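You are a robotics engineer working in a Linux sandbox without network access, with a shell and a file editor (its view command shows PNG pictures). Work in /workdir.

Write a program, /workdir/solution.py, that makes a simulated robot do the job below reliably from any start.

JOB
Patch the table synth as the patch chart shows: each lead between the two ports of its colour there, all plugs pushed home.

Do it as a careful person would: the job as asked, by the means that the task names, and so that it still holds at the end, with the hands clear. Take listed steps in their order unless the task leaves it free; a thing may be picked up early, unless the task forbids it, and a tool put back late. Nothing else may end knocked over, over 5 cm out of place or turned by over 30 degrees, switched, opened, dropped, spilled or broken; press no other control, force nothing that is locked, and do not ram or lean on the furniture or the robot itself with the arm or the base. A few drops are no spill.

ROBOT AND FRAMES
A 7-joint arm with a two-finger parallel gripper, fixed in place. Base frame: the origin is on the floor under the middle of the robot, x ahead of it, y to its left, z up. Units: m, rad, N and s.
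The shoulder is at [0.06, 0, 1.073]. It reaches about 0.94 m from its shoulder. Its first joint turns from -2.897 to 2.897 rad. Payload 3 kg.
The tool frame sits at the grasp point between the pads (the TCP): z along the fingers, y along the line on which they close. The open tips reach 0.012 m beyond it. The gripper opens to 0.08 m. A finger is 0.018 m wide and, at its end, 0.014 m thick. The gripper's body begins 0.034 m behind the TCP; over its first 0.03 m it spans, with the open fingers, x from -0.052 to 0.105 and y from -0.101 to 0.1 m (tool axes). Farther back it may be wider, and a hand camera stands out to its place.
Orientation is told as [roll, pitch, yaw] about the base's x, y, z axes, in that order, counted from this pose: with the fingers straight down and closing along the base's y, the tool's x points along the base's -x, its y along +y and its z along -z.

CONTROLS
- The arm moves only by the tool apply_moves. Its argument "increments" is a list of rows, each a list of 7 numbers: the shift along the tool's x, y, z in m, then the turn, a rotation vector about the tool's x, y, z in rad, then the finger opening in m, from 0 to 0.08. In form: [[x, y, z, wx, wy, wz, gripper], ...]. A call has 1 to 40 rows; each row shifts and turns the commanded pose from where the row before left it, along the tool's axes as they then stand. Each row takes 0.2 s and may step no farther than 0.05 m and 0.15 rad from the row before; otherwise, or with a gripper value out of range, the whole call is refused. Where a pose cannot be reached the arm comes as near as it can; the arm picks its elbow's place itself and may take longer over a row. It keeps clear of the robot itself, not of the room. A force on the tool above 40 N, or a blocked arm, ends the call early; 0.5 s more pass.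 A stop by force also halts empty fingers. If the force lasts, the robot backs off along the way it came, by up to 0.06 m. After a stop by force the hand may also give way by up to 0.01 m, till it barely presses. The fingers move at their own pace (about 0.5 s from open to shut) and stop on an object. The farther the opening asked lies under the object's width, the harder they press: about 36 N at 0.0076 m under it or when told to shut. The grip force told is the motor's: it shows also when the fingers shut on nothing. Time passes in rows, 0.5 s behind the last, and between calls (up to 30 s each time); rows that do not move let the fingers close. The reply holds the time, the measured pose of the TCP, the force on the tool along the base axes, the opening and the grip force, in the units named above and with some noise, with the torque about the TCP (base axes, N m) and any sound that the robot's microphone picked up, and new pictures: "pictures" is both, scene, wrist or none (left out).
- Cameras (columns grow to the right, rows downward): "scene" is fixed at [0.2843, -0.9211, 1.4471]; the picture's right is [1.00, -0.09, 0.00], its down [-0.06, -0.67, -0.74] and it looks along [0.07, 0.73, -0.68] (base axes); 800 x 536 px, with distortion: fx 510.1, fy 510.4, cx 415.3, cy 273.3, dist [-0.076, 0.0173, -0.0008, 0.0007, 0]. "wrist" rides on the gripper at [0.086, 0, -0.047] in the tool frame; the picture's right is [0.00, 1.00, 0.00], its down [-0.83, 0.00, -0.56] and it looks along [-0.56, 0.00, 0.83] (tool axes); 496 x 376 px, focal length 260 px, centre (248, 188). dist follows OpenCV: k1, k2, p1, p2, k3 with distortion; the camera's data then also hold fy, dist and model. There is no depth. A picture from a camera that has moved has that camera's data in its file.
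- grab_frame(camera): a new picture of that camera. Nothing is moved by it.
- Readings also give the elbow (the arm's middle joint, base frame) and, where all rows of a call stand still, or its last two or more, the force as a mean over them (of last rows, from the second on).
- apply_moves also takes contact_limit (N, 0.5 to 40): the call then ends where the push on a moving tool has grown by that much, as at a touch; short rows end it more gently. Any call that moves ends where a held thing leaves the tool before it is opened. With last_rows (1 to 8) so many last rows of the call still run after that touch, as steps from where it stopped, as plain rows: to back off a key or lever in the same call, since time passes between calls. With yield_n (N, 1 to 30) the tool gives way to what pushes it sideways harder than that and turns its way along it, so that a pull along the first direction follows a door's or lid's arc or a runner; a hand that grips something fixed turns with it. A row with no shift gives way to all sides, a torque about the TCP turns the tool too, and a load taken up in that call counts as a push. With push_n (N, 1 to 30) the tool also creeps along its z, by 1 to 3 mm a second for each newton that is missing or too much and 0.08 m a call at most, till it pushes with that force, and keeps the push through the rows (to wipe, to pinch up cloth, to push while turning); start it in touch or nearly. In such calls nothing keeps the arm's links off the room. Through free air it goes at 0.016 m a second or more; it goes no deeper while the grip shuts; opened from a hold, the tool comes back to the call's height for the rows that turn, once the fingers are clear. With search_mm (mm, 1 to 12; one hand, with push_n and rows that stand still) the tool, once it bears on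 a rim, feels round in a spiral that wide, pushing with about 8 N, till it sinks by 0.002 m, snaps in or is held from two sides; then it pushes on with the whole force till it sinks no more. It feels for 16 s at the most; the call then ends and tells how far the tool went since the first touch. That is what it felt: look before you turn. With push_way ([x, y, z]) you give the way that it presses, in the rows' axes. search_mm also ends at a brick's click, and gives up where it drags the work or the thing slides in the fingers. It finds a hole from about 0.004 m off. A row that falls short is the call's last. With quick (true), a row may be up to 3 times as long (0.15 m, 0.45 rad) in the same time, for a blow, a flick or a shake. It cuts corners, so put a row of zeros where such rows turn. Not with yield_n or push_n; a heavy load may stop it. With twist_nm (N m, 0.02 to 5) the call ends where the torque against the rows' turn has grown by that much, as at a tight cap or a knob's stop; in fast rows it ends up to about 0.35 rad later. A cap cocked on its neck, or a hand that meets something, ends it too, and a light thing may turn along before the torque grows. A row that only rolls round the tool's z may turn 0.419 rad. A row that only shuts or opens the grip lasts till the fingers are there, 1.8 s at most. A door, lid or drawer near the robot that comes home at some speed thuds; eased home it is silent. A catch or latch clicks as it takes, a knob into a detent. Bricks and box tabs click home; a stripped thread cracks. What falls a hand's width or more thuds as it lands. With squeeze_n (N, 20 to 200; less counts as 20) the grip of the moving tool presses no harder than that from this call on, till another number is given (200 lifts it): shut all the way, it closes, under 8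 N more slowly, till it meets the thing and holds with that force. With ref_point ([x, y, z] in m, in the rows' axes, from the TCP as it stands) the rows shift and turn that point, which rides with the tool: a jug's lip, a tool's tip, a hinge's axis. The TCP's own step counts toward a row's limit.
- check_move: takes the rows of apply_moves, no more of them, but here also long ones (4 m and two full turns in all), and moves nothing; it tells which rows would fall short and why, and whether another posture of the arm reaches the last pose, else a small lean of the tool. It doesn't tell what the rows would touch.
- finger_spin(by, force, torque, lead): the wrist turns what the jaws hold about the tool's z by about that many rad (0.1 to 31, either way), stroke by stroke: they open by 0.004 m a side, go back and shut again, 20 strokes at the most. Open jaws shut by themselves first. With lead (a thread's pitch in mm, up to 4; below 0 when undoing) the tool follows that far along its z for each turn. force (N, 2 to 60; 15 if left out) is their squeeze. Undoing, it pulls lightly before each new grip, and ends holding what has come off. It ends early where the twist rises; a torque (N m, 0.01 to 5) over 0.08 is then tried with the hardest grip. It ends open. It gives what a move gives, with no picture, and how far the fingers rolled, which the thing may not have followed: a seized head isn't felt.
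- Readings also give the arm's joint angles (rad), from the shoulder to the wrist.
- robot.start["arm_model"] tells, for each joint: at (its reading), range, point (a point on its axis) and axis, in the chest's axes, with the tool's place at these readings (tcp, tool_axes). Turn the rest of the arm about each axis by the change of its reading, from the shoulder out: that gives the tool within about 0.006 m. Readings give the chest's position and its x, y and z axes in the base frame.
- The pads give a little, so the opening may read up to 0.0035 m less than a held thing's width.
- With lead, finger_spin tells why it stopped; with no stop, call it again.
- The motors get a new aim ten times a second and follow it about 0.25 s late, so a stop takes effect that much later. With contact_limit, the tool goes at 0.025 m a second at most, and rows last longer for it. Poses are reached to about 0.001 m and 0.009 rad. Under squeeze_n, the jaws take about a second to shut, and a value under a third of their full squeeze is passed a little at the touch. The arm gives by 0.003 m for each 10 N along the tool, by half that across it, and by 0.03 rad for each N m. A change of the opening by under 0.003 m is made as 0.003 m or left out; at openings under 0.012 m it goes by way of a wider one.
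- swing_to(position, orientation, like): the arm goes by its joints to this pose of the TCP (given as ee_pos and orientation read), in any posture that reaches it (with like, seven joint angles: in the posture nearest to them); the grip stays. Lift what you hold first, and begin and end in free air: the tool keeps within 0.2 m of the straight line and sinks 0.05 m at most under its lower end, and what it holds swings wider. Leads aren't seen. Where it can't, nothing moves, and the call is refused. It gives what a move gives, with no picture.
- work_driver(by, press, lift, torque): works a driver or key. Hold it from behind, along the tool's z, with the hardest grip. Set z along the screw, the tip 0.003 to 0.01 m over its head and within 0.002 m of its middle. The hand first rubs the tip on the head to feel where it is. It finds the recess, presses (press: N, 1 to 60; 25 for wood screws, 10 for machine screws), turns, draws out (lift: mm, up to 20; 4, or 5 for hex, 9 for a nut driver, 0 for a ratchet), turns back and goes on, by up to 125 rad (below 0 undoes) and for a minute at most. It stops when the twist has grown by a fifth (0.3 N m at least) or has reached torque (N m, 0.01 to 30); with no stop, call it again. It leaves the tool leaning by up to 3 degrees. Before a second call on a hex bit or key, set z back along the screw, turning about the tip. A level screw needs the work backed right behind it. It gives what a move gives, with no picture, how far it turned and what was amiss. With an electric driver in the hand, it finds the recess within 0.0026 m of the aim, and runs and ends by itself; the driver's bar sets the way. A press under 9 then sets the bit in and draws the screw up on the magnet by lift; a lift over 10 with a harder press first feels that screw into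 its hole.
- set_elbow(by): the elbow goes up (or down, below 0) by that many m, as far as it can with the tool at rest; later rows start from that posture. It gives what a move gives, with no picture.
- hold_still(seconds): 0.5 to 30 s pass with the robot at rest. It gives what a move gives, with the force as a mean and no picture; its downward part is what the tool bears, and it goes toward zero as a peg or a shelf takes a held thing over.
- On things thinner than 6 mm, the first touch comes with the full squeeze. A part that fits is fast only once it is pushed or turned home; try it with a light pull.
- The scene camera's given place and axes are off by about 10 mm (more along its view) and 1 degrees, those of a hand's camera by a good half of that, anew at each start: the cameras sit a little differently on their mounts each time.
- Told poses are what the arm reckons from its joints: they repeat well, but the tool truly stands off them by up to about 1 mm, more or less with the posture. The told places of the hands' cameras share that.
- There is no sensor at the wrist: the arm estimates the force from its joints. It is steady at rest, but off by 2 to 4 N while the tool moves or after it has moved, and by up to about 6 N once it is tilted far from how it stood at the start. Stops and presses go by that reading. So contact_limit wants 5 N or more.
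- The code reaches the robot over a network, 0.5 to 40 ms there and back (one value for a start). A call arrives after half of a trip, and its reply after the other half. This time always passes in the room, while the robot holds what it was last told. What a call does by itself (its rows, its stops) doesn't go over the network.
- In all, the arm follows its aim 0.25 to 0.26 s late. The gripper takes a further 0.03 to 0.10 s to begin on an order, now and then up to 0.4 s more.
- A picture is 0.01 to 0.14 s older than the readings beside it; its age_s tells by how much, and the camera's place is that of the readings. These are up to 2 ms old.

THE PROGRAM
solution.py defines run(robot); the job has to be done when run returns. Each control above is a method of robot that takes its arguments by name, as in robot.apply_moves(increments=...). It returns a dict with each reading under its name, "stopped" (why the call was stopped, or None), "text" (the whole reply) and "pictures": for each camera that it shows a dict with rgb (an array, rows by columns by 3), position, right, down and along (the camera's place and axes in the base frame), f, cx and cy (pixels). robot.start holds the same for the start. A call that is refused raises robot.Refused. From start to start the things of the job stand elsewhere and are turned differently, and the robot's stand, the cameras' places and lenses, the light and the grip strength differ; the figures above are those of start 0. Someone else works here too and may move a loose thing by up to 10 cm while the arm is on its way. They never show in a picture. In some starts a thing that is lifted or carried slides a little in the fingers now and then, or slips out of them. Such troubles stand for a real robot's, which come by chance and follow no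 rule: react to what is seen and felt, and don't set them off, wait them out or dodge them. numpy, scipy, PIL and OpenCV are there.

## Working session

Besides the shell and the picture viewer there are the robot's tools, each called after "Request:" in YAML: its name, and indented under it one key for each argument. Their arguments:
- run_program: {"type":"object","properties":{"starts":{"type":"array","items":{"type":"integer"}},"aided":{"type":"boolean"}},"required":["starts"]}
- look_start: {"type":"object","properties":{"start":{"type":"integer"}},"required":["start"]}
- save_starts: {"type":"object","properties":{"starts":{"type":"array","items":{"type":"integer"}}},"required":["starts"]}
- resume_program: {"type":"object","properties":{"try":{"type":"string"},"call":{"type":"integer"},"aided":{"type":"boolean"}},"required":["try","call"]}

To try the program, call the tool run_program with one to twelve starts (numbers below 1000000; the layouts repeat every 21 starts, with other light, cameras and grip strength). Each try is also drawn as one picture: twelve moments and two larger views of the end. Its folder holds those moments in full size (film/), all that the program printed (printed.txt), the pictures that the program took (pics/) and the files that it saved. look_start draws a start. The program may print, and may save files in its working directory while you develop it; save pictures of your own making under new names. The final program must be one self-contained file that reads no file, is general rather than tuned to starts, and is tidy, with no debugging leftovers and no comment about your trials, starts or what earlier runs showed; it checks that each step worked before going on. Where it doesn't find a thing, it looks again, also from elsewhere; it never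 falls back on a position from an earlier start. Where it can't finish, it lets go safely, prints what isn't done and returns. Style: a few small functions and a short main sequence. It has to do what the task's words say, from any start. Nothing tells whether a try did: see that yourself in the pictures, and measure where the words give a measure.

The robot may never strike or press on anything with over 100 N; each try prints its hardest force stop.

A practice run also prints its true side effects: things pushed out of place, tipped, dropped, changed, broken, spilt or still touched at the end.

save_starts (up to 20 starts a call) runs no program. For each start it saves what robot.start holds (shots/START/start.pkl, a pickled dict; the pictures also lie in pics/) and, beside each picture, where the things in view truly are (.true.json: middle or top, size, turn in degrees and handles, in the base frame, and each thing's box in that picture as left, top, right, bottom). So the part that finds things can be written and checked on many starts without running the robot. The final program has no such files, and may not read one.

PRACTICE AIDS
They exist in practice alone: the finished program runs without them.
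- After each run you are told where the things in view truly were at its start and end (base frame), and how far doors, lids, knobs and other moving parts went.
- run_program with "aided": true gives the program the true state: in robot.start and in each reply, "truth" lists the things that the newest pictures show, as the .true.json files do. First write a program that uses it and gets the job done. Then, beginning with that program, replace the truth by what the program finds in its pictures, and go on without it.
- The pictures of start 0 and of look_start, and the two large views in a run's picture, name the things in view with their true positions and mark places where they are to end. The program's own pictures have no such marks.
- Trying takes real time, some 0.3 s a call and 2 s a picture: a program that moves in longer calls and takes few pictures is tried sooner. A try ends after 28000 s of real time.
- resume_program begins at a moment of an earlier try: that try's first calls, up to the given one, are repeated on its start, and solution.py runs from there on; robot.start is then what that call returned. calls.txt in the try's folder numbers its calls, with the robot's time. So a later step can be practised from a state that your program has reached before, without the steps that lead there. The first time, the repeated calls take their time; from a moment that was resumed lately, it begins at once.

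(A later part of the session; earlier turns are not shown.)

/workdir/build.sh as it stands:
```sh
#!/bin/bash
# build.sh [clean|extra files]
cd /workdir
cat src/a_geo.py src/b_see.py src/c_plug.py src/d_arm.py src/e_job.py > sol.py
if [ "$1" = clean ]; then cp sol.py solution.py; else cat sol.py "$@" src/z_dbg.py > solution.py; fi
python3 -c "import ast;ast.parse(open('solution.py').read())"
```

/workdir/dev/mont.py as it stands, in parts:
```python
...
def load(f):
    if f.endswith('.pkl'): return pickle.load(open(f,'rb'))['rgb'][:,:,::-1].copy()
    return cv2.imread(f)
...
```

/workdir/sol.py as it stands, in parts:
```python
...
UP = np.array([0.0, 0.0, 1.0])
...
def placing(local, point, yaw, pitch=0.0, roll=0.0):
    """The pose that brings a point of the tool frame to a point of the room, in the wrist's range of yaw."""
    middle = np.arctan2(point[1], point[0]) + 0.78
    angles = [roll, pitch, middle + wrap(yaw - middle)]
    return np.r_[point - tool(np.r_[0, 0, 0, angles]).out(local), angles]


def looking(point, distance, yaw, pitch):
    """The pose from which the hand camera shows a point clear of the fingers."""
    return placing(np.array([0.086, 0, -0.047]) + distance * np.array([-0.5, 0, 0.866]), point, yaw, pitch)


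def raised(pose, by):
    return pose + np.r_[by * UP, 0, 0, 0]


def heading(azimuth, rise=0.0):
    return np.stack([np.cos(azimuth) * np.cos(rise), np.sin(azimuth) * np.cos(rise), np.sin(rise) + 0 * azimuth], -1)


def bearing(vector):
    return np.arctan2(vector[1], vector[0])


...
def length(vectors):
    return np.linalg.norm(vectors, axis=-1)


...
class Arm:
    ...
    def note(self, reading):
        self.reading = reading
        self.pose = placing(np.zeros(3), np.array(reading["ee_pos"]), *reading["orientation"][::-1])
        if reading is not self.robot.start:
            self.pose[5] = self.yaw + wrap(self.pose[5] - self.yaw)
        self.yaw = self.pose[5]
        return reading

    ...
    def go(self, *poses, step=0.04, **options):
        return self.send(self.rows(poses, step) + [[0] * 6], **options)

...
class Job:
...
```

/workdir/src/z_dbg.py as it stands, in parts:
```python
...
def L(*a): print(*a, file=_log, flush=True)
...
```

```bash
cd /workdir; cat src/c_plug.py src/d_arm.py src/z_dbg.py
```

```text
# ---------------------------------------------------------------- plugs in pictures

def strip(along, across, weight):
    s, t = np.meshgrid(np.arange(*along, 0.002), across)
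    return np.c_[s.ravel(), t.ravel(), np.full(s.size, weight / s.size)]


# Where a plug's colour should and should not show: rows of (toward the pin, across, weight).
OUTLINE = np.vstack([strip((-0.015, 0.016), both(0.0015, 0.004, 0.0056), 0.65),
                     strip((-0.015, 0.016), both(0.0084, 0.0100), -0.45),
                     strip((0.0155, 0.016), both(0.001, 0.003, 0.005), 0.12),
                     strip((-0.0155, -0.015), both(0.003, 0.005), 0.08),
                     strip((0.0185, 0.023), both(0.001, 0.003, 0.005), -0.3),
                     strip((-0.023, -0.0185), both(0.0062, 0.0075), -0.15),
                     strip((-0.030, -0.019), both(0.0007), 0.15)])


def outline_score(sights, plugs):
    """How well plugs, rows of (barrel's x, y, z, pin's azimuth, rise), fit pairs of a view and its likeness."""
    middles, ways = plugs[:, :3], heading(plugs[:, 3], plugs[:, 4])
    along, across, weights = OUTLINE.T
    bulge = np.sqrt(np.maximum(BARREL_RADIUS ** 2 - across ** 2, 0)) * np.clip(along / 0.015, -1, 1)
    scores = []
    for view, like in sights:
        rays = middles - view.camera.origin
        sides = np.cross(ways, rays)
        slant = np.minimum(abs((ways * rays).sum(1)) / length(sides), 2)
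        points = (middles[:, None] + (along + slant[:, None] * bulge)[..., None] * ways[:, None]
                  + across[:, None] * (sides / length(sides)[:, None])[:, None])
        scores.append(view.sample(like, points) @ weights)
    return np.mean(scores, 0)


def fit_plug(sights, guess, table):
    """The score and the plug that fit best near the guess; lying flat on the table wins in doubt."""
    def flat(x):
        return np.c_[x[:, :2], np.full(len(x), table + BARREL_RADIUS), x[:, 2], np.zeros(len(x))]

    fits = []
    for start in (guess, guess * [1, 1, 1, 1, -1] + [0, 0, 0, np.pi, 0]):
        score, plug = climb(lambda x: outline_score(sights, x), start, [0.002, 0.002, 0.002, 0.1, 0.1])
        fits.append((score - 0.06, plug))
        score, plug = climb(lambda x: outline_score(sights, flat(x)), plug[[0, 1, 3]], [0.002, 0.002, 0.1], 10, 40)
        fits.append((score, flat(plug[None])[0]))
    return max(fits, key=lambda fit: fit[0])


def find_plugs(sights, table):
    """The plugs that two views show, as (score, plug), the best first."""
    (view, like), (other_view, other_like) = sights
    eye = view.camera.origin
    points = lattice(level([*eye[:2], table + BARREL_RADIUS]), (0.45, 0.45), 0.002)
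    top = view.sample(like, points)
    fits = []
    for spot in points[peaks(smooth(top, 2.2) - 0.6 * smooth(top, 9), 0.2, 5)][:14]:
        ray = spot + np.arange(-0.04, 0.09, 0.002)[:, None] * (eye - spot) / (eye - spot)[2]
        match = other_view.sample(smooth(other_like, 2.5) - 0.6 * smooth(other_like, 10), ray[None])[0]
        tries = np.array([[*(middle + heading(azimuth, rise) * along + heading(azimuth + np.pi / 2) * across), azimuth, rise]
                          for middle, rises in ((spot, [0]), (ray[match.argmax()], [-1, -0.5, 0, 0.5, 1]))
                          for rise, azimuth, along, across in product(rises, np.arange(16) * np.pi / 8, both(0.003, 0.01), (-0.004, 0, 0.004))])
        fits.append(fit_plug(sights, tries[outline_score(sights, tries).argmax()], table))
    found = []
    for score, plug in sorted(fits, key=lambda fit: -fit[0]):
        gaps = [Frame(other[:3], turn(other[3] * UP) @ turn([0, -other[4], 0])).into(plug[:3]) for _, other in found]
        if score > 0.4 and all(abs(gap[0]) > 0.05 or length(gap[1:]) > 0.01 for gap in gaps):
            found.append((score, plug))
    return found


def find_pin(shots, x):
    """Where the held pin shows on the plane at this x of the tool frame: clearness, y, z of its root and its tip."""
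    step = 0.00025
    ys, zs = np.arange(-0.01, 0.01, step), np.arange(0.012, 0.09, 2 * step)
    plane = np.stack([np.full((len(zs), len(ys)), x), *np.meshgrid(ys, zs)], -1)
    edges = 0
    for view, hand in shots:
        image = np.log(view.sample(view.rgb, hand.out(plane)).astype(np.float32) + 10)
        contrast = ramp(length(image[:, 8:] - image[:, :-8]), 0.03, 0.3)
        edges = edges + np.minimum(contrast[:, 25:], contrast[:, :-25]) / len(shots)
    totals = np.cumsum(edges - 0.35, 0)
    best = (-np.inf,)
    for rows in range(32, 66):
        gain = totals[rows:] - totals[:-rows]
        root, column = np.unravel_index(gain.argmax(), gain.shape)
        best = max(best, (gain.max() / 48, ys[column] + 16.5 * step, zs[root] + step, zs[root + rows] + step))
    return best


# ---------------------------------------------------------------- the arm

class Arm:
    def __init__(self, robot):
        self.robot, self.opening, self.mount = robot, OPEN, np.zeros(6)
        self.note(robot.start)

    def note(self, reading):
        self.reading = reading
        self.pose = placing(np.zeros(3), np.array(reading["ee_pos"]), *reading["orientation"][::-1])
        if reading is not self.robot.start:
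            self.pose[5] = self.yaw + wrap(self.pose[5] - self.yaw)
        self.yaw = self.pose[5]
        return reading

    def rows(self, poses, step, swing=0.13):
        rows, last = [], self.pose
        for pose in poses:
            count = int(max(length((pose - last)[:3]) / step, abs(pose - last)[3:].sum() / swing)) + 1
            frames = [tool(last + (pose - last) * k / count) for k in range(count + 1)]
            rows += [[*a.into(b.origin), *Rotation.from_matrix(a.axes.T @ b.axes).as_rotvec()] for a, b in zip(frames, frames[1:])]
            last = pose
        return rows

    def send(self, rows, **options):
        """Runs rows of six numbers; tells whether they ran to their end."""
        for first in range(0, len(rows), 40):
            increments = [[*map(float, row), self.opening] for row in rows[first:first + 40]]
            self.yaw -= sum(row[5] for row in increments)
            if self.note(self.robot.apply_moves(increments=increments, **options))["stopped"]:
                return False
        return True

    def go(self, *poses, step=0.04, **options):
        return self.send(self.rows(poses, step) + [[0] * 6], **options)

    def settle(self, pose):
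        for _ in range(3):
            if length((pose - self.pose)[:3]) > 0.0006 or abs(pose - self.pose)[3:].max() > 0.012:
                self.go(pose)
        if length((pose - self.pose)[:3]) > 0.004:
            raise Trouble("the arm falls short of a pose")

    def rise(self, by, step=0.02, **options):
        return self.go(raised(self.pose, by), step=step, **options)

    def reaches(self, *poses):
        rows = [[*map(float, row), self.opening] for row in self.rows(poses, 0.3, 0.8)]
        return "would fall short" not in self.robot.check_move(increments=rows)

    def grip(self, opening, **options):
        self.opening = opening
        self.send([[0] * 6] * 5, **options)

    def holds_plug(self):
        return self.opening == SHUT and 0.0108 < self.reading["gripper_width"] < 0.0152

    def look(self):
        return View(self.robot.grab_frame(camera="wrist")["pictures"]["wrist"], self.mount)


def shell(low, high, spacing):
    """Points on the faces of a box."""
    points = np.array(list(product(*(np.linspace(a, b, int((b - a) / spacing) + 2) for a, b in zip(low, high)))))
    return points[((points == low) | (points == high)).any(1)]


HAND = np.vstack([shell([-0.032, -0.103, -0.13], [0.032, 0.103, -0.034], 0.01),      # body
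                  shell([-0.052, -0.03, -0.085], [-0.032, 0.03, -0.042], 0.01),      # connector
                  shell([0.032, -0.018, -0.09], [0.11, 0.018, -0.043], 0.01),        # camera
                  shell([0.11, -0.018, -0.09], [0.124, 0.018, -0.055], 0.01),
                  shell([-0.055, -0.055, -0.3], [0.055, 0.055, -0.13], 0.03)])       # wrist
FINGER = shell([-0.009, 0, -0.034], [0.009, 0.014, 0.012], 0.007)
FINGER[:, 1] *= 1 + 0.85 * ramp(FINGER[:, 2], 0.006, -0.034)


def fingers(opening):
    one = FINGER + [0, opening / 2, 0]
    return np.vstack([one, one * [1, -1, 1]])




# ======== practice logging
import pickle as _pk, time as _tm, io as _io, contextlib as _cl
np.set_printoptions(precision=4, suppress=True, linewidth=200)
_log = open('log.txt', 'w'); _S = {'n': 0, 'job': None, 'tag': '', 'calls': 0, 'sum': []}
def L(*a): print(*a, file=_log, flush=True)
def _fmt(v):
    if isinstance(v, View): return 'V'
    if isinstance(v, Frame): return f'F({v.origin},{v.yaw:.4f})'
    if isinstance(v, (list, tuple)): return '[' + ', '.join(_fmt(x) for x in v) + ']'
    if isinstance(v, np.ndarray): return str(v) if v.size < 12 else 'arr'
    if isinstance(v, float): return f'{v:.4f}'
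    return str(v)
def _wrap(owner, name, res=True):
    f = getattr(owner, name) if owner else globals()[name]
    def g(*a, **k):
        old = _S['tag']; _S['tag'] = name; t = _tm.process_time(); args = _fmt(a[1:] if owner else a)
        if owner: L(f'> {name} {args} call {_S["calls"]} t {_S["job"].arm.reading["clock"]}')
        try: r = f(*a, **k)
        except Trouble as e: L(f'! {name}: {e}'); raise
        finally: _S['tag'] = old
        if res and r is not None: L(f'< {name} {_fmt(r)} cpu {_tm.process_time() - t:.1f}')
        return r
    setattr(owner, name, g) if owner else globals().__setitem__(name, g)
for _n in _WRAP_JOB if '_WRAP_JOB' in globals() else 'patch_plug loose_plugs best_grasp pick stand_up measure_tip enter push_home let_go find_leads read_chart unplug lay_out shove check_patch find_synth_again sweep'.split():
    if hasattr(Job, _n): _wrap(Job, _n)
for _n in ('find_pin', 'find_chart', 'read_patch'):
    if _n in globals(): _wrap(None, _n)
class _Robot:
    def __init__(s, r): s.r = r; s.start = r.start; s.Refused = r.Refused
    def __getattr__(s, n):
        f = getattr(s.r, n)
        def g(**k):
            o = f(**k); _S['calls'] += 1; job = _S['job']
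            if n == 'grab_frame':
                _S['n'] += 1; d = dict(o['pictures'][k['camera']]); a = job.arm
                d.update(pose=a.pose, mount=a.mount, truth=o.get('truth'), white=job.white, seated=list(job.seated),
                         panel=job.panel and (job.panel.origin, job.panel.yaw), chart=job.chart and (job.chart.origin, job.chart.axes), colour=_S.get('colour'))
                nm = f'{_S["n"]:03d}_{_S["tag"]}'; _pk.dump(d, open(nm + '.pkl', 'wb')); L('  pic', nm)
                for t in o.get('truth') or []:
                    if 'plug' in t['name'] and length(np.array(t['centre']) - a.pose[:3]) < 0.03: L('   truth in hand', t['name'], tool(a.pose).into(t['centre']), t.get('tilt'))
            elif n == 'check_move':
                if 'would fall short' in o: L('  short', str(o['would fall short'])[:150])
            elif o['stopped'] or o.get('heard') or 'push_n' in k or max(map(abs, o['force'])) > 5:
                L('  ', _S['calls'], {a: b for a, b in k.items() if a != 'increments'}, o['ee_pos'], o['orientation'], 'F', o['force'], o['gripper_width'], o.get('heard', ''), str(o['stopped'])[:75])
            return o
        return g
_init = Job.__init__
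def _init2(s, r): _S['job'] = s; _init(s, r)
Job.__init__ = _init2
_pp = Job.patch_plug
def _pp2(s, colour, *a): _S['colour'] = colour; return _pp(s, colour, *a)
Job.patch_plug = _pp2
_run = run
def run(robot):
    _run(_Robot(robot)); _S['tag'] = 'end'; _S['job'].arm.look()
```

```bash
cd /workdir; cat src/e_job.py
```

```text
# ---------------------------------------------------------------- the job

class Job:
    def __init__(self, robot):
        self.arm = Arm(robot)
        self.panel = self.chart = self.white = None
        self.patch = {}           # colour: its two ports
        self.seated = {}          # port: the pose in which its plug was let go
        self.sides = {}           # colour: +1 or -1 where the lead lies left or right of the synth

    @property
    def table(self):
        return self.panel.origin[2] - SYNTH_HEIGHT

    def hole(self, port):
        return self.panel.out(GRID[PORTS.index(port)] * PORT_PITCH)

    # ---- keeping clear

    def distance(self, points):
        """How far points are from the synth, its knobs, the seated plugs and the chart."""
        boxes = [(self.panel, [-0.07, -END_WALL, -0.1], [0.13, END_WALL, 0]),
                 (self.panel, [0.099, -0.133, 0], [0.123, 0.133, 0.014]),
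                 (self.chart, [-0.01, -0.22, -0.15], [0.31, 0.22, 0.004])]
        boxes += [(level(self.hole(port)), [-0.007, -0.007, 0], [0.007, 0.007, 0.047]) for port in self.seated]
        gaps = [np.maximum(low - local, local - high).max(-1) for frame, low, high in boxes for local in [frame.into(points)]]
        return np.min(gaps, 0)

    def clearance(self, pose, opening):
        """The room round the hand; the fingers may come a little closer than its other parts."""
        hand, tips = tool(pose).out(HAND), tool(pose).out(fingers(opening))
        return min(self.distance(hand).min(), hand[:, 2].min() - self.table, self.distance(tips).min() + 0.003)

    def route(self, goal):
        """Poses that lead up, across and down to the goal, as low as is safe."""
        start, lowest = self.arm.pose, 0.165 if self.arm.opening == SHUT else 0.2
        for height in self.table + lowest + np.array([0, 0.05, 0.1, 0.17]):
            a, b = (raised(pose, max(height - pose[2], 0)) for pose in (start, goal))
            if self.chart is None or all(self.clearance(pose, OPEN) > 0.015 for pose in np.linspace(a, b, 16)[1:-1]):
                break
        return [a, b, goal]

    def travel(self, goal):
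        if not self.arm.go(*self.route(goal), step=0.025 if self.arm.opening == SHUT else 0.045):
            raise Trouble("the arm was stopped on its way")

    # ---- looking

    def find_synth(self):
        """Finds the panel, and measures the hand camera's mounting error on its rings."""
        arm = self.arm
        arm.go(np.r_[arm.pose[:2], 1.12, 0, 0, arm.pose[5]])
        for radius, angle in product((0.47, 0.56, 0.4), np.radians([10, 45, -25, 75, -55])):
            arm.go(looking(heading(angle) * radius + 0.775 * UP, 0.45, angle, 0.5))
            view = arm.look()
            grid = find_port_grid(view, 0.775)
            if grid:
                break
        else:
            raise Trouble("the synth is not in sight")
        slack = np.r_[[0.1] * 4, [0.03] * 3, [0.04] * 3]
        shots = [(view.picture, ring_pixels(view, grid, 0.006))]
        self.panel, arm.mount = fit_panel(shots, level(grid.origin, grid.yaw), arm.mount, slack)
        for yaw, pitch in ((-1.4, 0.2), (0, 0), (1.4, 0.5)):
            arm.go(looking(self.panel.origin, 0.24, self.panel.yaw + yaw, pitch))
            view = arm.look()
            shots.append((view.picture, ring_pixels(view, self.panel, 0.02)))
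            self.panel, arm.mount = fit_panel(shots, self.panel, arm.mount, slack)
        if min(len(rings) for _, rings in shots) < 10:
            raise Trouble("the ports do not show clearly")
        self.white = paper_white(view, self.panel)

    def read_chart(self):
        target, yaw = self.panel.out([0.3, 0, 0.09]), self.panel.yaw
        for distance, aside in ((0.4, 0), (0.34, 0), (0.38, 0.12), (0.38, -0.12), (0.3, 0)):
            self.arm.go(looking(target + self.panel.axes[:, 1] * aside, distance, yaw, -0.1))
            view = self.arm.look()
            fit, chart = find_chart(view, self.panel)
            patch = read_patch(view, chart)
            if fit > 0.4 and patch == self.patch and all(len(ports) == 2 for ports in patch.values()):
                self.chart = chart
                return
            if fit > 0.3:
                target, yaw, self.patch = chart.out([CHART_RISE, 0, 0]), chart.yaw, patch
        raise Trouble("the chart cannot be read")

    def check_panel(self, view):
        """Updates the panel's place from the rings in view; tells whether there were any."""
        rings = ring_pixels(view, self.panel, 0.005)
        if rings:
            slack = np.r_[0.01, 0.01, 0, 0.003, np.zeros(6)]
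            self.panel, _ = fit_panel([(view.picture, rings)], self.panel, self.arm.mount, slack)
        return bool(rings)

    def sight(self, colour):
        view = self.arm.look()
        return view, likeness(view.rgb, self.white, colour)

    def overview(self, side):
        """Two views of the table beside the synth."""
        views = []
        for x, pitch in ((-0.03, 0.55), (0.09, 0.55)):
            self.travel(looking(self.panel.out([x, side * 0.24, -SYNTH_HEIGHT]), 0.36, self.panel.yaw + side * np.pi / 2, pitch))
            views.append(self.arm.look())
        return views

    def loose_plugs(self, colour, views):
        sights = [(view, likeness(view.rgb, self.white, colour)) for view in views]
        seated = [self.hole(port) + 0.017 * UP for port in self.seated]
        found = [(score, plug) for score, plug in find_plugs(sights, self.table)
                 if self.distance(plug[:3]) > 0 and all(length(plug[:3] - place) > 0.02 for place in seated)]
        return found[:len(self.free_ports(colour))]

    def free_ports(self, colour):
        return [port for port in self.patch[colour] if port not in self.seated]

    # ---- picking a plug

    def grasps(self, plug):
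        """Ways to take a plug, the best first, as (pose, opening, held point, pin's way, held point to tip)."""
        way, found = heading(plug[3], plug[4]), []
        for flip, pitch, roll, skew, back in product((0, 1), (0.35, 0.17, 0, -0.17), (0, -0.1, 0.1), (0, -0.25, 0.25, -0.5, 0.5), (0.003, -0.005, 0.009)):
            opening, point = EASED + 0.018 * abs(skew), plug[:3] - back * way
            pose = placing(np.zeros(3), point, plug[3] + np.pi * (1 - flip) + skew, pitch, roll)
            pose[2] += point[2] - tool(pose).out(fingers(opening))[:, 2].min() - BARREL_RADIUS + 0.0015
            held_way = (way @ tool(pose).axes) * [1, 0, 1]
            dip = np.arctan2(held_way[2], abs(held_way[0]))
            wrist = abs(pose[5] - bearing(point) - 0.78)
            cost = flip + abs(dip - 0.35) + 4 * abs(roll) + 1.5 * abs(skew) + 30 * abs(back - 0.003) + 3 * ramp(wrist, 2.6, 2.9)
            if dip > -0.1:
                found.append((cost, pose, opening, tool(pose).into(point) * [1, 0, 1], held_way / length(held_way), MIDDLE_TO_TIP + back))
        rated = []
        for cost, *grasp in sorted(found, key=lambda grasp: grasp[0]):
            if len(rated) > 5 and cost > rated[5][0]:
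                break
            room = self.clearance(*grasp[:2])
            if room > 0.004:
                rated = sorted(rated + [(cost + ramp(room, 0.014, 0.004), grasp)], key=lambda grasp: grasp[0])
        return [grasp for _, grasp in rated[:8]]

    def best_grasp(self, plug):
        for grasp in self.grasps(plug):
            if self.arm.reaches(*self.route(grasp[0])):
                return grasp
        raise Trouble("there is no room to take a plug")

    def pick(self, colour, plug):
        """Looks closely at a plug and takes it by its barrel; gives how it lies in the tool frame."""
        arm = self.arm
        pose, opening, *_ = self.best_grasp(plug)
        arm.opening = 0.05
        self.travel(raised(pose, 0.13) + np.r_[tool(pose).axes[:2, 1] * 0.05, 0, 0, 0, 0])
        sights = [self.sight(colour)]
        arm.go(raised(pose, 0.08))
        sights.append(self.sight(colour))
        score, plug = fit_plug(sights, plug, self.table)
        if score < 0.4:
            raise Trouble("a plug is no longer where it was")
        pose, arm.opening, *held = self.best_grasp(plug)
        if abs(pose - raised(arm.pose, -0.08)).max() > 0.2:
            self.travel(raised(pose, 0.08))
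        arm.go(raised(pose, 0.08), raised(pose, 0.05))
        arm.settle(raised(pose, 0.05))
        arm.go(pose, step=0.005, contact_limit=7)
        if arm.pose[2] - pose[2] > 0.005:
            raise Trouble("something lies in the fingers' way")
        arm.grip(SHUT, squeeze_n=20)
        arm.rise(0.04, step=0.01)
        if not arm.holds_plug():
            raise Trouble("the fingers missed a plug")
        return held

    # ---- turning it upright

    def arc(self, x, side, point, way, reach):
        """Poses that swing the hand over the pin's tip while that rests on an end wall, at this x of the panel."""
        inward, facing = -side * self.panel.axes[:, 1], np.sign(way[0])
        dip = np.arctan2(way[2], abs(way[0]))
        first, spot = max(dip, 0.4), self.panel.out([x, side * END_WALL, -0.012])
        poses = []
        for done in np.linspace(0, 1, 9):
            angle = first + (np.pi / 2 - first) * done
            place = spot - inward * (PIN_RADIUS * np.sin(angle) + reach * np.cos(angle)) + UP * reach * np.sin(angle)
            held = point * [1 - done, 0, 1] - [0.003 * facing * done, 0, 0]
            poses.append(placing(held, place, bearing(-facing * inward), facing * (dip - first) * (1 - done)))
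        return [poses[0] - np.r_[0.007 * inward, 0, 0, 0]] + poses

    def stand_up(self, point, way, reach):
        """Turns the held plug in the fingers till it points along them; gives where its tip should then be."""
        arm, here = self.arm, self.panel.into(self.arm.pose[:3])
        side, rated = np.sign(here[1]), []
        for x in np.arange(-0.055, 0.12, 0.007):
            poses = self.arc(x, side, point, way, reach)
            room = min(self.clearance(pose, 0.014) for pose in poses[:6:2])
            if room > 0.004:
                rated.append((abs(x - here[0]) + 0.1 * ramp(room, 0.014, 0.004), poses))
        if not rated:
            raise Trouble("there is no room to turn a plug")
        poses = min(rated, key=lambda rating: rating[0])[1]
        self.travel(raised(poses[0], 0.02))
        arm.settle(poses[0])
        arm.go(*poses[1:], step=0.004)
        arm.go(arm.pose + np.r_[side * 0.003 * self.panel.axes[:, 1], 0, 0, 0], raised(arm.pose, 0.03), step=0.01)
        arm.grip(SHUT, squeeze_n=200)
        if not arm.holds_plug():
            raise Trouble("a plug slipped out")
        return np.array([-0.003 * np.sign(way[0]), 0, point[2] + reach])

    # ---- plugging it in

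    def measure_tip(self, port, tip, yaw):
        """Hovers over the port and finds the pin's tip in the tool frame."""
        arm, shots = self.arm, []
        self.travel(placing(tip, self.hole(port) + 0.03 * UP, yaw))
        for height in (0.03, 0.016):
            arm.settle(placing(tip, self.hole(port) + height * UP, yaw))
            shots.append((arm.look(), tool(arm.pose)))
            self.check_panel(shots[-1][0])
        clearness, y, root, end = find_pin(shots, tip[0])
        if not arm.holds_plug() or clearness < 0.1:
            raise Trouble("the plug does not stand in the fingers")
        return np.array([tip[0], y, end])

    def enter(self, port, tip, yaw):
        """Sets the pin into the port's mouth, feeling round it where the first try meets the panel."""
        arm = self.arm
        for aside in [(0, 0), (0.0025, 0), (-0.0025, 0), (0, 0.002), (0, -0.002), (0.005, 0), (-0.005, 0)]:
            pose = placing(tip + [*aside, 0], self.hole(port), yaw)
            arm.settle(raised(pose, 0.008))
            arm.rise(-0.02, step=0.004, contact_limit=6)
            if pose[2] - arm.pose[2] > 0.0055:
                return
            arm.rise(0.008)
        raise Trouble("the pin does not find its port")

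    def push_home(self, port):
        arm = self.arm
        for _ in range(8):
            arm.send([[0] * 6] * 5, push_n=29, yield_n=1)
            if "snap" in str(arm.reading.get("heard")):
                break
        else:
            raise Trouble("a plug does not snap home")
        arm.rise(0.0003 * arm.reading["force"][2])
        self.seated[port] = arm.pose
        arm.grip(EASED)
        arm.rise(0.08)

    def plug_in(self, port, tip):
        yaw = self.arm.pose[5]
        self.enter(port, self.measure_tip(port, tip, yaw), yaw)
        self.push_home(port)

    # ---- the leads

    def find_leads(self):
        for side in (1, -1):
            views = self.overview(side)
            for colour in self.patch:
                for score, plug in self.loose_plugs(colour, views)[:1]:
                    self.sides[colour] = max(self.sides.get(colour, (0, 0)), (score, np.sign(self.panel.into(plug[:3])[1])))
        self.sides = {colour: side for colour, (_, side) in self.sides.items()}

    def patch_plug(self, colour):
        side = self.sides.get(colour, 1)
        self.arm.opening = OPEN
        plugs = self.loose_plugs(colour, self.overview(side))
        if not plugs:
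            raise Trouble(f"no loose {colour} plug is in sight")
        plug = min((plug for score, plug in plugs if score > 0.8 * plugs[0][0]), key=lambda plug: self.panel.into(plug[:3])[0])
        port = min(self.free_ports(colour), key=lambda port: length(self.hole(port) - plug[:3]))
        self.plug_in(port, self.stand_up(*self.pick(colour, plug)))

    def let_go(self):
        arm = self.arm
        if arm.opening == SHUT and arm.reading["gripper_width"] > 0.002:
            side = np.sign(self.panel.into(arm.pose[:3])[1])
            arm.rise(0.04)
            self.travel(placing(np.zeros(3), self.panel.out([0.03, side * 0.27, 0.04]), arm.pose[5]))
            arm.rise(-0.07, step=0.005, contact_limit=6)
        arm.grip(0.03)
        arm.rise(0.1)


def run(robot):
    job = Job(robot)
    job.find_synth()
    job.read_chart()
    job.find_leads()
    for colour in sorted(job.patch, key=lambda colour: sum((column - 2.5) ** 2 for column, _ in job.patch[colour])):
        for _ in range(4):
            if job.free_ports(colour):
                try:
                    job.patch_plug(colour)
                except Trouble as trouble:
                    print(f"{colour}: {trouble}")
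                    job.let_go()
    job.travel(looking(job.panel.origin, 0.35, job.panel.yaw, 0.4))
    print("not done:", {colour: job.free_ports(colour) for colour in job.patch if job.free_ports(colour)})
```

```bash
cd /workdir; ls runs; ls runs/016_start0 | head -80; ls runs/016_start0/film; cat runs/016_start0/printed.txt | head -50; nproc
```

```text
002_start1
004_start0
005_start0
006_start0
007_start101
007_start202
007_start303
007_start404
008_start0
008_start13
008_start14
008_start16
008_start18
008_start20
008_start48
008_start5
009_start0
010_start0
011_start0
012_start0
013_start0
014_start0
015_start0
016_start0
016_start1
016_start2
016_start3
001_.pkl
002_.pkl
003_.pkl
004_.pkl
005_read_chart.pkl
006_read_chart.pkl
007_read_chart.pkl
008_read_chart.pkl
009_read_chart.pkl
010_find_leads.pkl
011_find_leads.pkl
012_find_leads.pkl
013_find_leads.pkl
014_patch_plug.pkl
015_patch_plug.pkl
016_pick.pkl
017_pick.pkl
018_measure_tip.pkl
019_measure_tip.pkl
020_patch_plug.pkl
021_patch_plug.pkl
022_pick.pkl
023_pick.pkl
024_patch_plug.pkl
025_patch_plug.pkl
026_pick.pkl
027_pick.pkl
028_patch_plug.pkl
029_patch_plug.pkl
030_pick.pkl
031_pick.pkl
032_measure_tip.pkl
033_measure_tip.pkl
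034_patch_plug.pkl
035_patch_plug.pkl
036_pick.pkl
037_pick.pkl
038_patch_plug.pkl
039_patch_plug.pkl
040_pick.pkl
041_pick.pkl
042_patch_plug.pkl
043_patch_plug.pkl
044_pick.pkl
045_pick.pkl
046_patch_plug.pkl
047_patch_plug.pkl
048_pick.pkl
049_pick.pkl
050_patch_plug.pkl
051_patch_plug.pkl
052_pick.pkl
053_pick.pkl
054_measure_tip.pkl
055_measure_tip.pkl
056_patch_plug.pkl
057_patch_plug.pkl
058_pick.pkl
059_pick.pkl
060_measure_tip.pkl
061_measure_tip.pkl
062_patch_plug.pkl
063_patch_plug.pkl
064_patch_plug.pkl
065_patch_plug.pkl
066_patch_plug.pkl
067_patch_plug.pkl
068_pick.pkl
069_pick.pkl
070_measure_tip.pkl
071_measure_tip.pkl
072_patch_plug.pkl
073_patch_plug.pkl
074_patch_plug.pkl
075_patch_plug.pkl
076_patch_plug.pkl
077_patch_plug.pkl
078_patch_plug.pkl
079_patch_plug.pkl
080_pick.pkl
00_0s.png
01_28s.png
02_80s.png
03_105s.png
04_137s.png
05_197s.png
06_244s.png
07_346s.png
08_431s.png
09_534s.png
10_736s.png
11_798s.png
yellow: there is no room to take a plug
yellow: there is no room to take a plug
yellow: the plug does not stand in the fingers
orange: there is no room to take a plug
orange: there is no room to take a plug
orange: there is no room to take a plug
orange: there is no room to take a plug
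blue: a plug does not snap home
blue: no loose blue plug is in sight
blue: no loose blue plug is in sight
green: there is no room to take a plug
green: there is no room to take a plug
green: there is no room to take a plug
red: something lies in the fingers' way
red: something lies in the fingers' way
red: something lies in the fingers' way
red: something lies in the fingers' way
purple: there is no room to take a plug
purple: there is no room to take a plug
purple: there is no room to take a plug
white: something lies in the fingers' way
white: something lies in the fingers' way
not done: {'red': [(0, 0), (1, 0)], 'purple': [(0, 1)], 'yellow': [(1, 1)], 'orange': [(1, 2), (3, 0)], 'blue': [(4, 0)], 'green': [(5, 1)]}
2
```

View /workdir/start0/pics/000_scene.png

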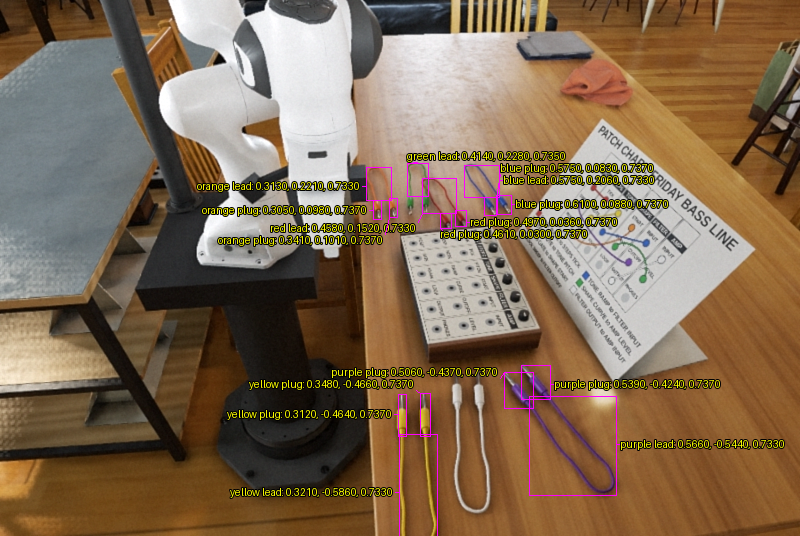

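```bash
cd /workdir; ls shots | tr '\n' ' '; ls shots/0 shots/0/pics; ls dev; python3 - <<'E'
import json,glob
t=json.load(open(glob.glob('shots/0/**/*scene*.true.json',recursive=True)[0]))
print(type(t)); print(json.dumps(t)[:1500])
E
grep -n "short\|truth in hand\|^!" runs/016_start0/log.txt | head -60
```

```text
0 1 10 11 12 13 14 15 16 17 18 19 2 20 3 4 5 6 7 8 9 shots/0:
pics
start.pkl

shots/0/pics:
000_scene.json
000_scene.png
000_scene.true.json
000_wrist.json
000_wrist.png
000_wrist.true.json
base.py
e1.py
e2.py
e3.py
e4.py
e5.py
e6.py
e7.py
e8.py
e9.py
meas.py
mont.py
p1.py
p2.py
t1.py
t2.py
t3.py
t4.py
t5.py
<class 'dict'>
{"time_s": 0.0, "things": [{"name": "red lead", "centre": [0.458, 0.152, 0.733], "corners": [[0.49, 0.07, 0.737], [0.454, 0.228, 0.732], [0.428, 0.22, 0.732], [0.454, 0.064, 0.737]], "top_z": 0.737, "box": [422, 178, 456, 213]}, {"name": "red plug", "centre": [0.461, 0.03, 0.737], "size": [0.014, 0.014, 0.074], "yaw": 19.0, "tilt": 90, "foot_top_z": [0.73, 0.744], "box": [440, 213, 451, 228]}, {"name": "red plug", "centre": [0.497, 0.036, 0.737], "size": [0.014, 0.014, 0.074], "yaw": 24.0, "tilt": 90, "foot_top_z": [0.73, 0.744], "box": [455, 210, 466, 226]}, {"name": "yellow lead", "centre": [0.321, -0.586, 0.733], "corners": [[0.345, -0.501, 0.737], [0.309, -0.499, 0.737], [0.302, -0.66, 0.732], [0.33, -0.662, 0.732]], "top_z": 0.737, "box": [399, 434, 437, 550]}, {"name": "yellow plug", "centre": [0.312, -0.464, 0.737], "size": [0.014, 0.014, 0.074], "yaw": 168.0, "tilt": 90, "foot_top_z": [0.73, 0.744], "box": [398, 394, 406, 436]}, {"name": "yellow plug", "centre": [0.348, -0.466, 0.737], "size": [0.014, 0.014, 0.074], "yaw": 45.0, "tilt": 90, "foot_top_z": [0.73, 0.744], "box": [420, 393, 430, 436]}, {"name": "orange lead", "centre":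 [0.313, 0.221, 0.733], "corners": [[0.338, 0.136, 0.737], [0.319, 0.295, 0.732], [0.295, 0.293, 0.732], [0.302, 0.133, 0.737]], "top_z": 0.737, "box": [366, 167, 391, 200]}, {"name": "orange plug", "centre": [0.305, 0.098, 0.737], "size": [0.014, 0.014, 0.074], "yaw": 174.0, "tilt": 90, "foot_top_z": [0.73, 0.744], "box": [373, 200, 381, 21
72:   truth in hand yellow plug [-0.0031  0.0002  0.024 ] 2
74:   truth in hand yellow plug [-0.0033  0.0001  0.0238] 3
93:! best_grasp: there is no room to take a plug
94:! pick: there is no room to take a plug
95:! patch_plug: there is no room to take a plug
108:! best_grasp: there is no room to take a plug
109:! pick: there is no room to take a plug
110:! patch_plug: there is no room to take a plug
129:   truth in hand yellow plug [ 0.0052 -0.0004  0.0043] 122
131:   truth in hand yellow plug [ 0.0049 -0.0002  0.0044] 121
133:! measure_tip: the plug does not stand in the fingers
134:! patch_plug: the plug does not stand in the fingers
148:  short row 3 (row 3: the arm would meet the robot's body; short by 0.142 m and 0.0 rad; another posture of the arm reaches the last pose)
149:  short row 3 (row 3: the arm would meet the robot's body; short by 0.174 m and 0.0 rad; another posture of the arm reaches the last pose)
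150:  short row 3 (row 3: the arm would meet the robot's body; short by 0.137 m and 0.0 rad; another posture of the arm reaches the last pose)
151:  short row 3 (row 3: the arm would meet the robot's body; short by 0.15 m and 0.0 rad; another posture of the arm reaches the last pose)
152:  short row 2, 3 (row 2: the arm would meet the robot's body; short by 0.022 m and 0.157 rad; another posture of the arm reaches the last pose)
153:  short row 3 (row 3: the arm would meet the robot's body; short by 0.172 m and 0.0 rad; another posture of the arm reaches the last pose)
154:! best_grasp: there is no room to take a plug
155:! pick: there is no room to take a plug
156:! patch_plug: there is no room to take a plug
169:  short row 3 (row 3: the arm would meet the robot's body; short by 0.145 m and 0.0 rad; another posture of the arm reaches the last pose)
170:  short row 3 (row 3: the arm would meet the robot's body; short by 0.137 m and 0.0 rad; another posture of the arm reaches the last pose)
171:  short row 3 (row 3: the arm would meet the robot's body; short by 0.177 m and 0.0 rad; another posture of the arm reaches the last pose)
172:  short row 3 (row 3: the arm would meet the robot's body; short by 0.15 m and 0.0 rad; another posture of the arm reaches the last pose)
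173:  short row 2, 3 (row 2: the arm would meet the robot's body; short by 0.023 m and 0.175 rad; another posture of the arm reaches the last pose)
174:  short row 3 (row 3: the arm would meet the robot's body; short by 0.174 m and 0.0 rad; another posture of the arm reaches the last pose)
175:! best_grasp: there is no room to take a plug
176:! pick: there is no room to take a plug
177:! patch_plug: there is no room to take a plug
190:  short row 3 (row 3: the arm would meet the robot's body; short by 0.145 m and 0.0 rad; another posture of the arm reaches the last pose)
191:  short row 3 (row 3: the arm would meet the robot's body; short by 0.137 m and 0.0 rad; another posture of the arm reaches the last pose)
192:  short row 3 (row 3: the arm would meet the robot's body; short by 0.178 m and 0.0 rad; another posture of the arm reaches the last pose)
193:  short row 3 (row 3: the arm would meet the robot's body; short by 0.148 m and 0.0 rad; another posture of the arm reaches the last pose)
194:  short row 2, 3 (row 2: the arm would meet the robot's body; short by 0.03 m and 0.227 rad; another posture of the arm reaches the last pose)
195:  short row 3 (row 3: the arm would meet the robot's body; short by 0.172 m and 0.0 rad; another posture of the arm reaches the last pose)
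196:! best_grasp: there is no room to take a plug
197:! pick: there is no room to take a plug
198:! patch_plug: there is no room to take a plug
211:  short row 3 (row 3: the arm would meet the robot's body; short by 0.147 m and 0.0 rad; another posture of the arm reaches the last pose)
212:  short row 3 (row 3: the arm would meet the robot's body; short by 0.142 m and 0.0 rad; another posture of the arm reaches the last pose)
213:  short row 3 (row 3: the arm would meet the robot's body; short by 0.179 m and 0.0 rad; another posture of the arm reaches the last pose)
214:  short row 3 (row 3: the arm would meet the robot's body; short by 0.154 m and 0.0 rad; another posture of the arm reaches the last pose)
215:  short row 2, 3 (row 2: the arm would meet the robot's body; short by 0.03 m and 0.227 rad; another posture of the arm reaches the last pose)
216:  short row 3 (row 3: the arm would meet the robot's body; short by 0.177 m and 0.0 rad; another posture of the arm reaches the last pose)
217:! best_grasp: there is no room to take a plug
218:! pick: there is no room to take a plug
219:! patch_plug: there is no room to take a plug
239:   truth in hand blue plug [-0.0063 -0.0004  0.0247] 4
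241:   truth in hand blue plug [-0.0063 -0.0004  0.0242] 4
268:   truth in hand blue plug [-0.006  -0.0003  0.013 ] 7
270:   truth in hand blue plug [-0.0066 -0.0002  0.013 ] 7
284:! push_home: a plug does not snap home
285:! patch_plug: a plug does not snap home
293:! patch_plug: no loose blue plug is in sight
300:! patch_plug: no loose blue plug is in sight
337:! best_grasp: there is no room to take a plug
338:! pick: there is no room to take a plug
339:! patch_plug: there is no room to take a plug
348:! best_grasp: there is no room to take a plug
```

```bash
cd /workdir; python3 - <<'E'
import json,glob,numpy as np,cv2,pickle
ims=[]
col={'red':(0,0,255),'orange':(0,140,255),'yellow':(0,220,220),'green':(0,170,0),'blue':(255,80,0),'purple':(200,0,160),'white':(120,120,120)}
names=set()
for s in range(21):
    th=[]
    for f in glob.glob(f'shots/{s}/pics/*.true.json'): th+=json.load(open(f))['things']
    im=np.full((300,420,3),255,np.uint8)
    P=lambda p:(int(230-p[1]*280),int(290-p[0]*280))
    cv2.circle(im,P((0.06,0)),20,(0,0,0),1)
    for r in (0.3,0.8): cv2.circle(im,P((0.06,0)),int(r*280),(220,220,220),1)
    for t in th:
        names.add(t['name']); c=col.get(t['name'].split()[0],(0,0,0))
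        if 'corners' in t: cv2.polylines(im,[np.array([P(p) for p in t['corners']])],True,c,1)
        elif 'centre' in t: cv2.circle(im,P(t['centre']),3,c,-1)
    cv2.putText(im,str(s),(5,20),0,0.6,(0,0,0)); cv2.rectangle(im,(0,0),(419,299),(0,0,0))
    ims.append(im)
ims+= [np.full((300,420,3),255,np.uint8)]*3
cv2.imwrite('v/a.png',np.vstack([np.hstack(ims[i:i+4]) for i in range(0,24,4)]))
print(names)
m=pickle.load(open('shots/0/start.pkl','rb'))
print(m['arm_model'])
E
```

```text
{'orange plug', 'blue lead', 'purple lead', 'orange lead', 'blue plug', 'red plug', 'purple plug', 'yellow lead', 'green lead', 'red lead', 'yellow plug'}
{'at': [-1.09013, -0.45588, -0.01204, 2.67035, -0.00733, 0.92694, -1.09572], 'range': [[-2.86234, 2.86234], [-1.72788, 1.72788], [-2.86234, 2.86234], [0.10472, 3.03687], [-2.86234, 2.86234], [-0.57596, 3.12414], [-3.64774, 2.07694]], 'point': [[0.06, 0.0, 0.0], [0.06, 0.0, 0.0], [-0.0043, 0.1233, 0.2837], [0.029, 0.0572, 0.32], [0.1913, -0.2604, 0.1556], [0.1913, -0.2604, 0.1556], [0.2315, -0.3387, 0.0486]], 'axis': [[0.0, 0.0, 1.0], [0.8867, 0.4624, 0.0], [-0.2036, 0.3903, 0.8979], [0.8916, 0.4528, 0.0053], [0.365, -0.7117, -0.6001], [0.8896, 0.4567, -0.0006], [-0.0004, -0.0004, -1.0]], 'slides': [False, False, False, False, False, False, False], 'tcp': [0.2314, -0.3388, -0.0514], 'tool_axes': [[-1.0, 0.0007, 0.0004], [0.0008, 1.0, -0.0004], [-0.0004, -0.0004, -1.0]]}
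```

View /workdir/v/a.png

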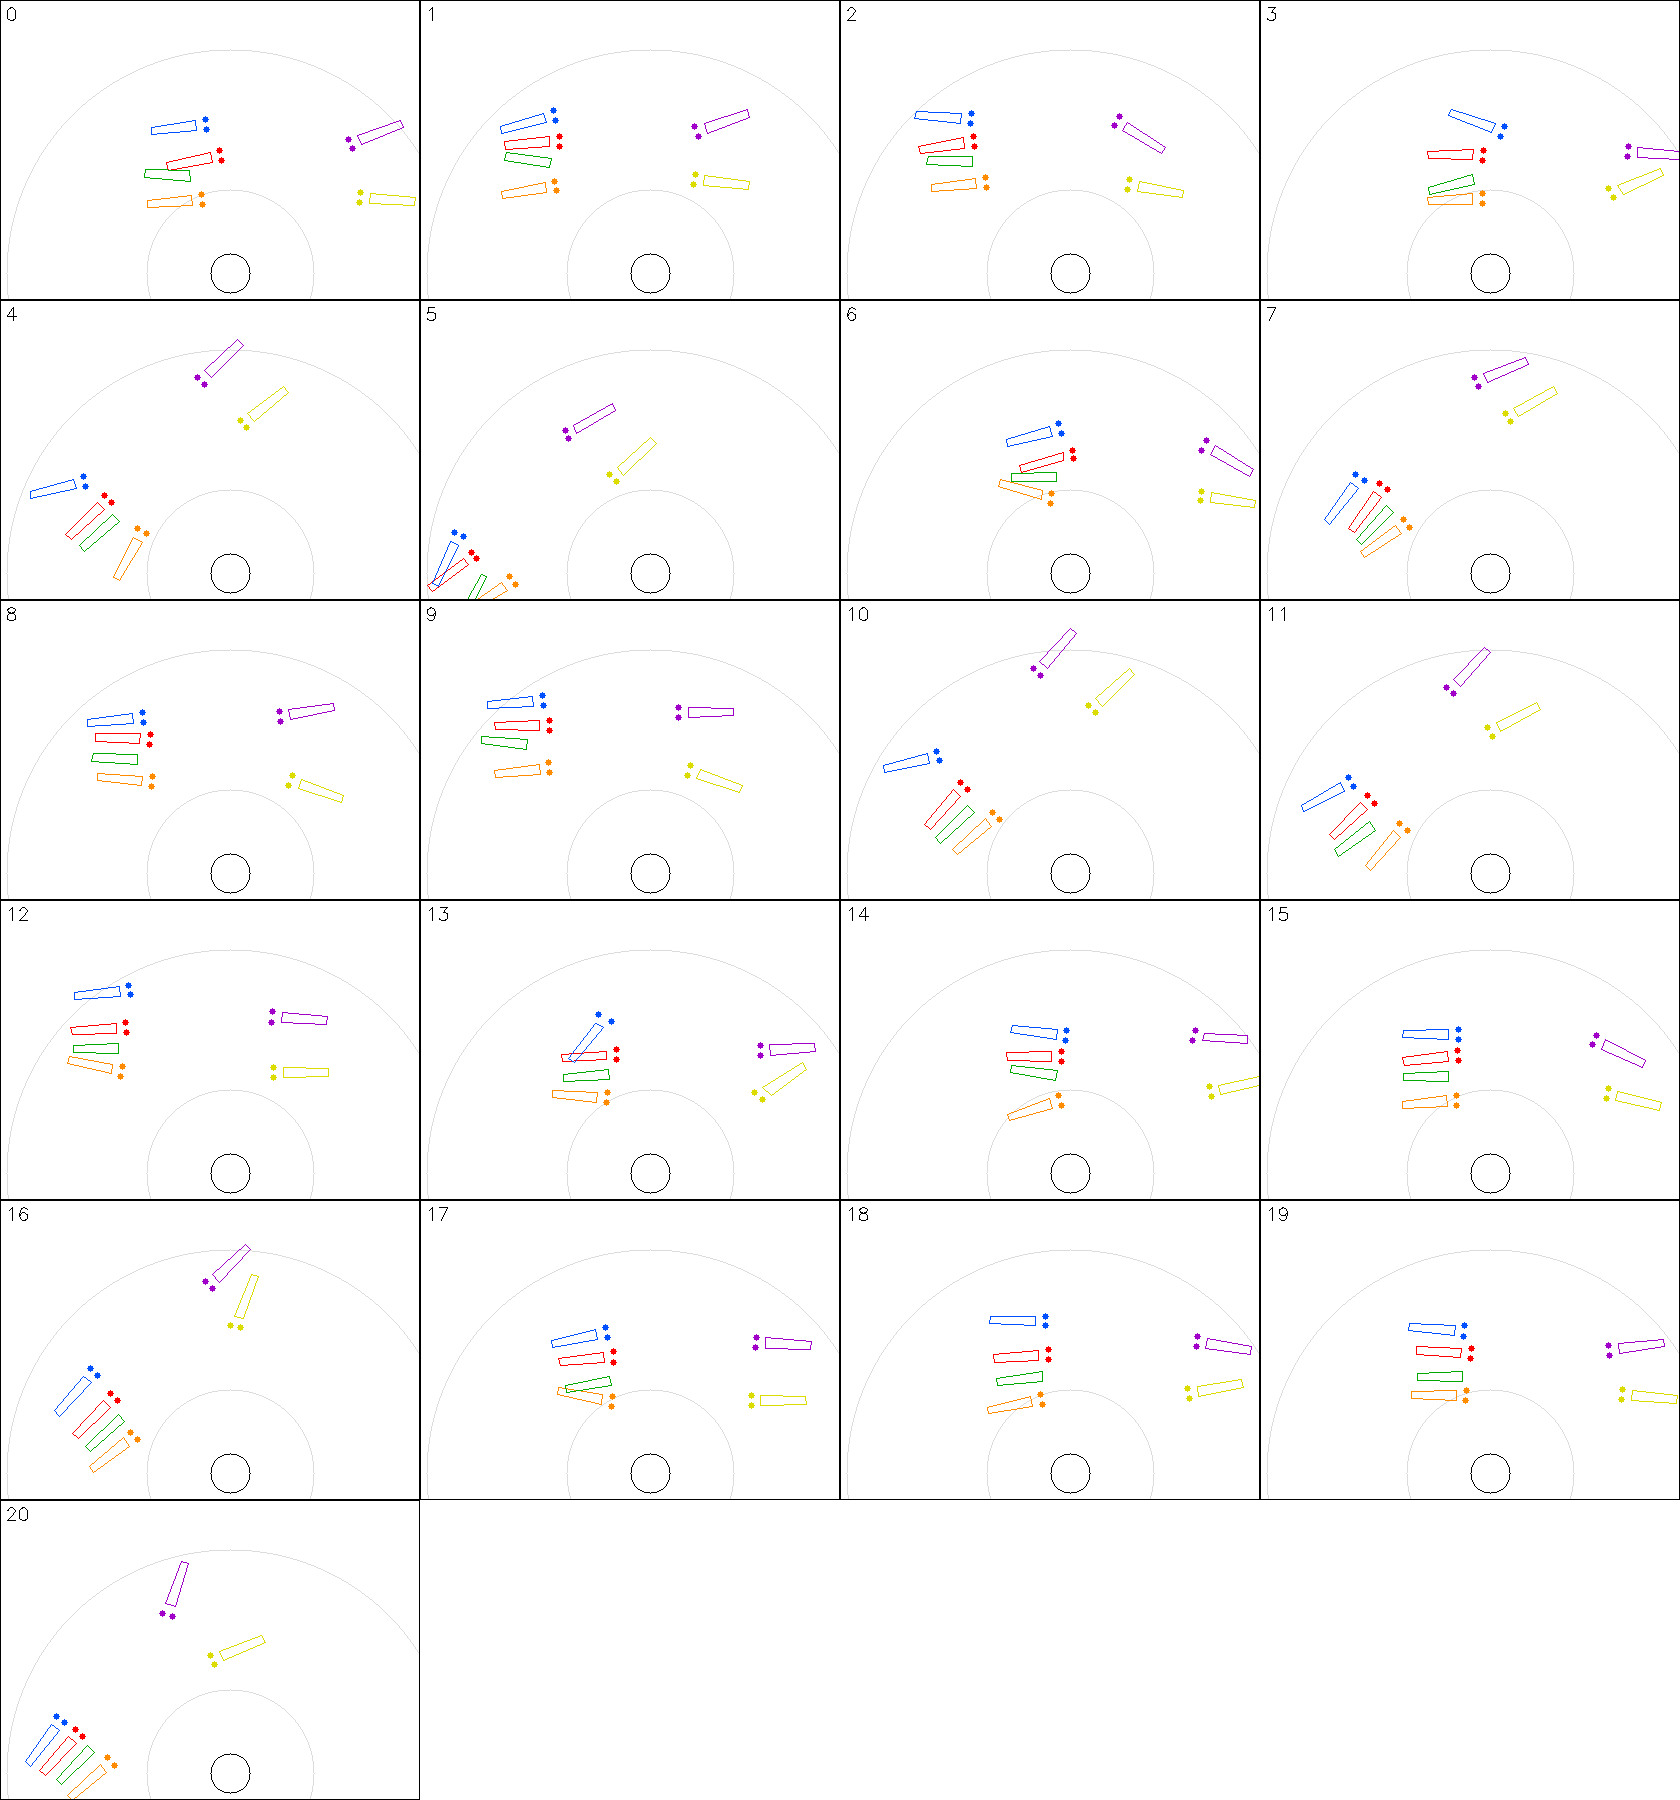

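```bash
cd /workdir; cat > dev/e10.py <<'E'

def run(robot):
    job = Job(robot); arm = job.arm
    th = robot.start['truth']
    plugs = [np.array(t['centre']) for t in th if t['name'] == 'orange plug']
    lead = [np.array(t['centre']) for t in th if t['name'] == 'orange lead'][0]
    az = bearing((plugs[0] + plugs[1]) / 2 - lead)
    p = max(plugs, key=lambda p: length(p[:2] - [0.06, 0])) - 0.012 * heading(az)
    L('plug', p, 'radius', length(p[:2] - [0.06, 0]), 'az', az)
    def table():
        L('joints', arm.reading['joint angles'], 'elbow', arm.reading['elbow'])
        for roll in (0, 0.12, -0.12):
            out = []
            for pitch in (0, 0.35, 0.6, 0.8):
                pose = placing(np.zeros(3), p + 0.005 * UP, az + np.pi, pitch, roll)
                rows = [[*map(float, r), 0.03] for r in arm.rows([raised(pose, 0.2), pose], 0.3, 0.8)]
                o = robot.r.check_move(increments=rows)
                s = str(o.get('would fall short', 'ok'))
                out.append(s[s.rfind('short by'):][:17] + ('*' if 'another' in s else '') if s != 'ok' else s)
            L(' roll', roll, out)
    arm.go(np.r_[arm.pose[:2], 1.12, 0, 0, arm.pose[5]])
    arm.go(looking(heading(0.1) * 0.47 + 0.775 * UP, 0.45, 0.1, 0.5))
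    pose = placing(np.zeros(3), p + 0.005 * UP, az + np.pi, 0.35, 0)
    arm.go(raised(pose, 0.22)); L(arm.pose - pose); table()
    for by in (-0.03, -0.05, -0.05, 0.2):
        try:
            o = arm.note(robot.set_elbow(by=by)); L('set_elbow', by, o['text'][:200]); table()
        except robot.Refused as e: L('refused', e)
    for h in (0.1, 0.05):
        try:
            o = arm.note(robot.swing_to(position=list(raised(pose, h)[:3]), orientation=list(pose[3:]))); L('swing', h, o['text'][:200], arm.pose - pose); table()
        except robot.Refused as e: L('refused', e)
E
./build.sh dev/e10.py
```

```text
(no output)
```

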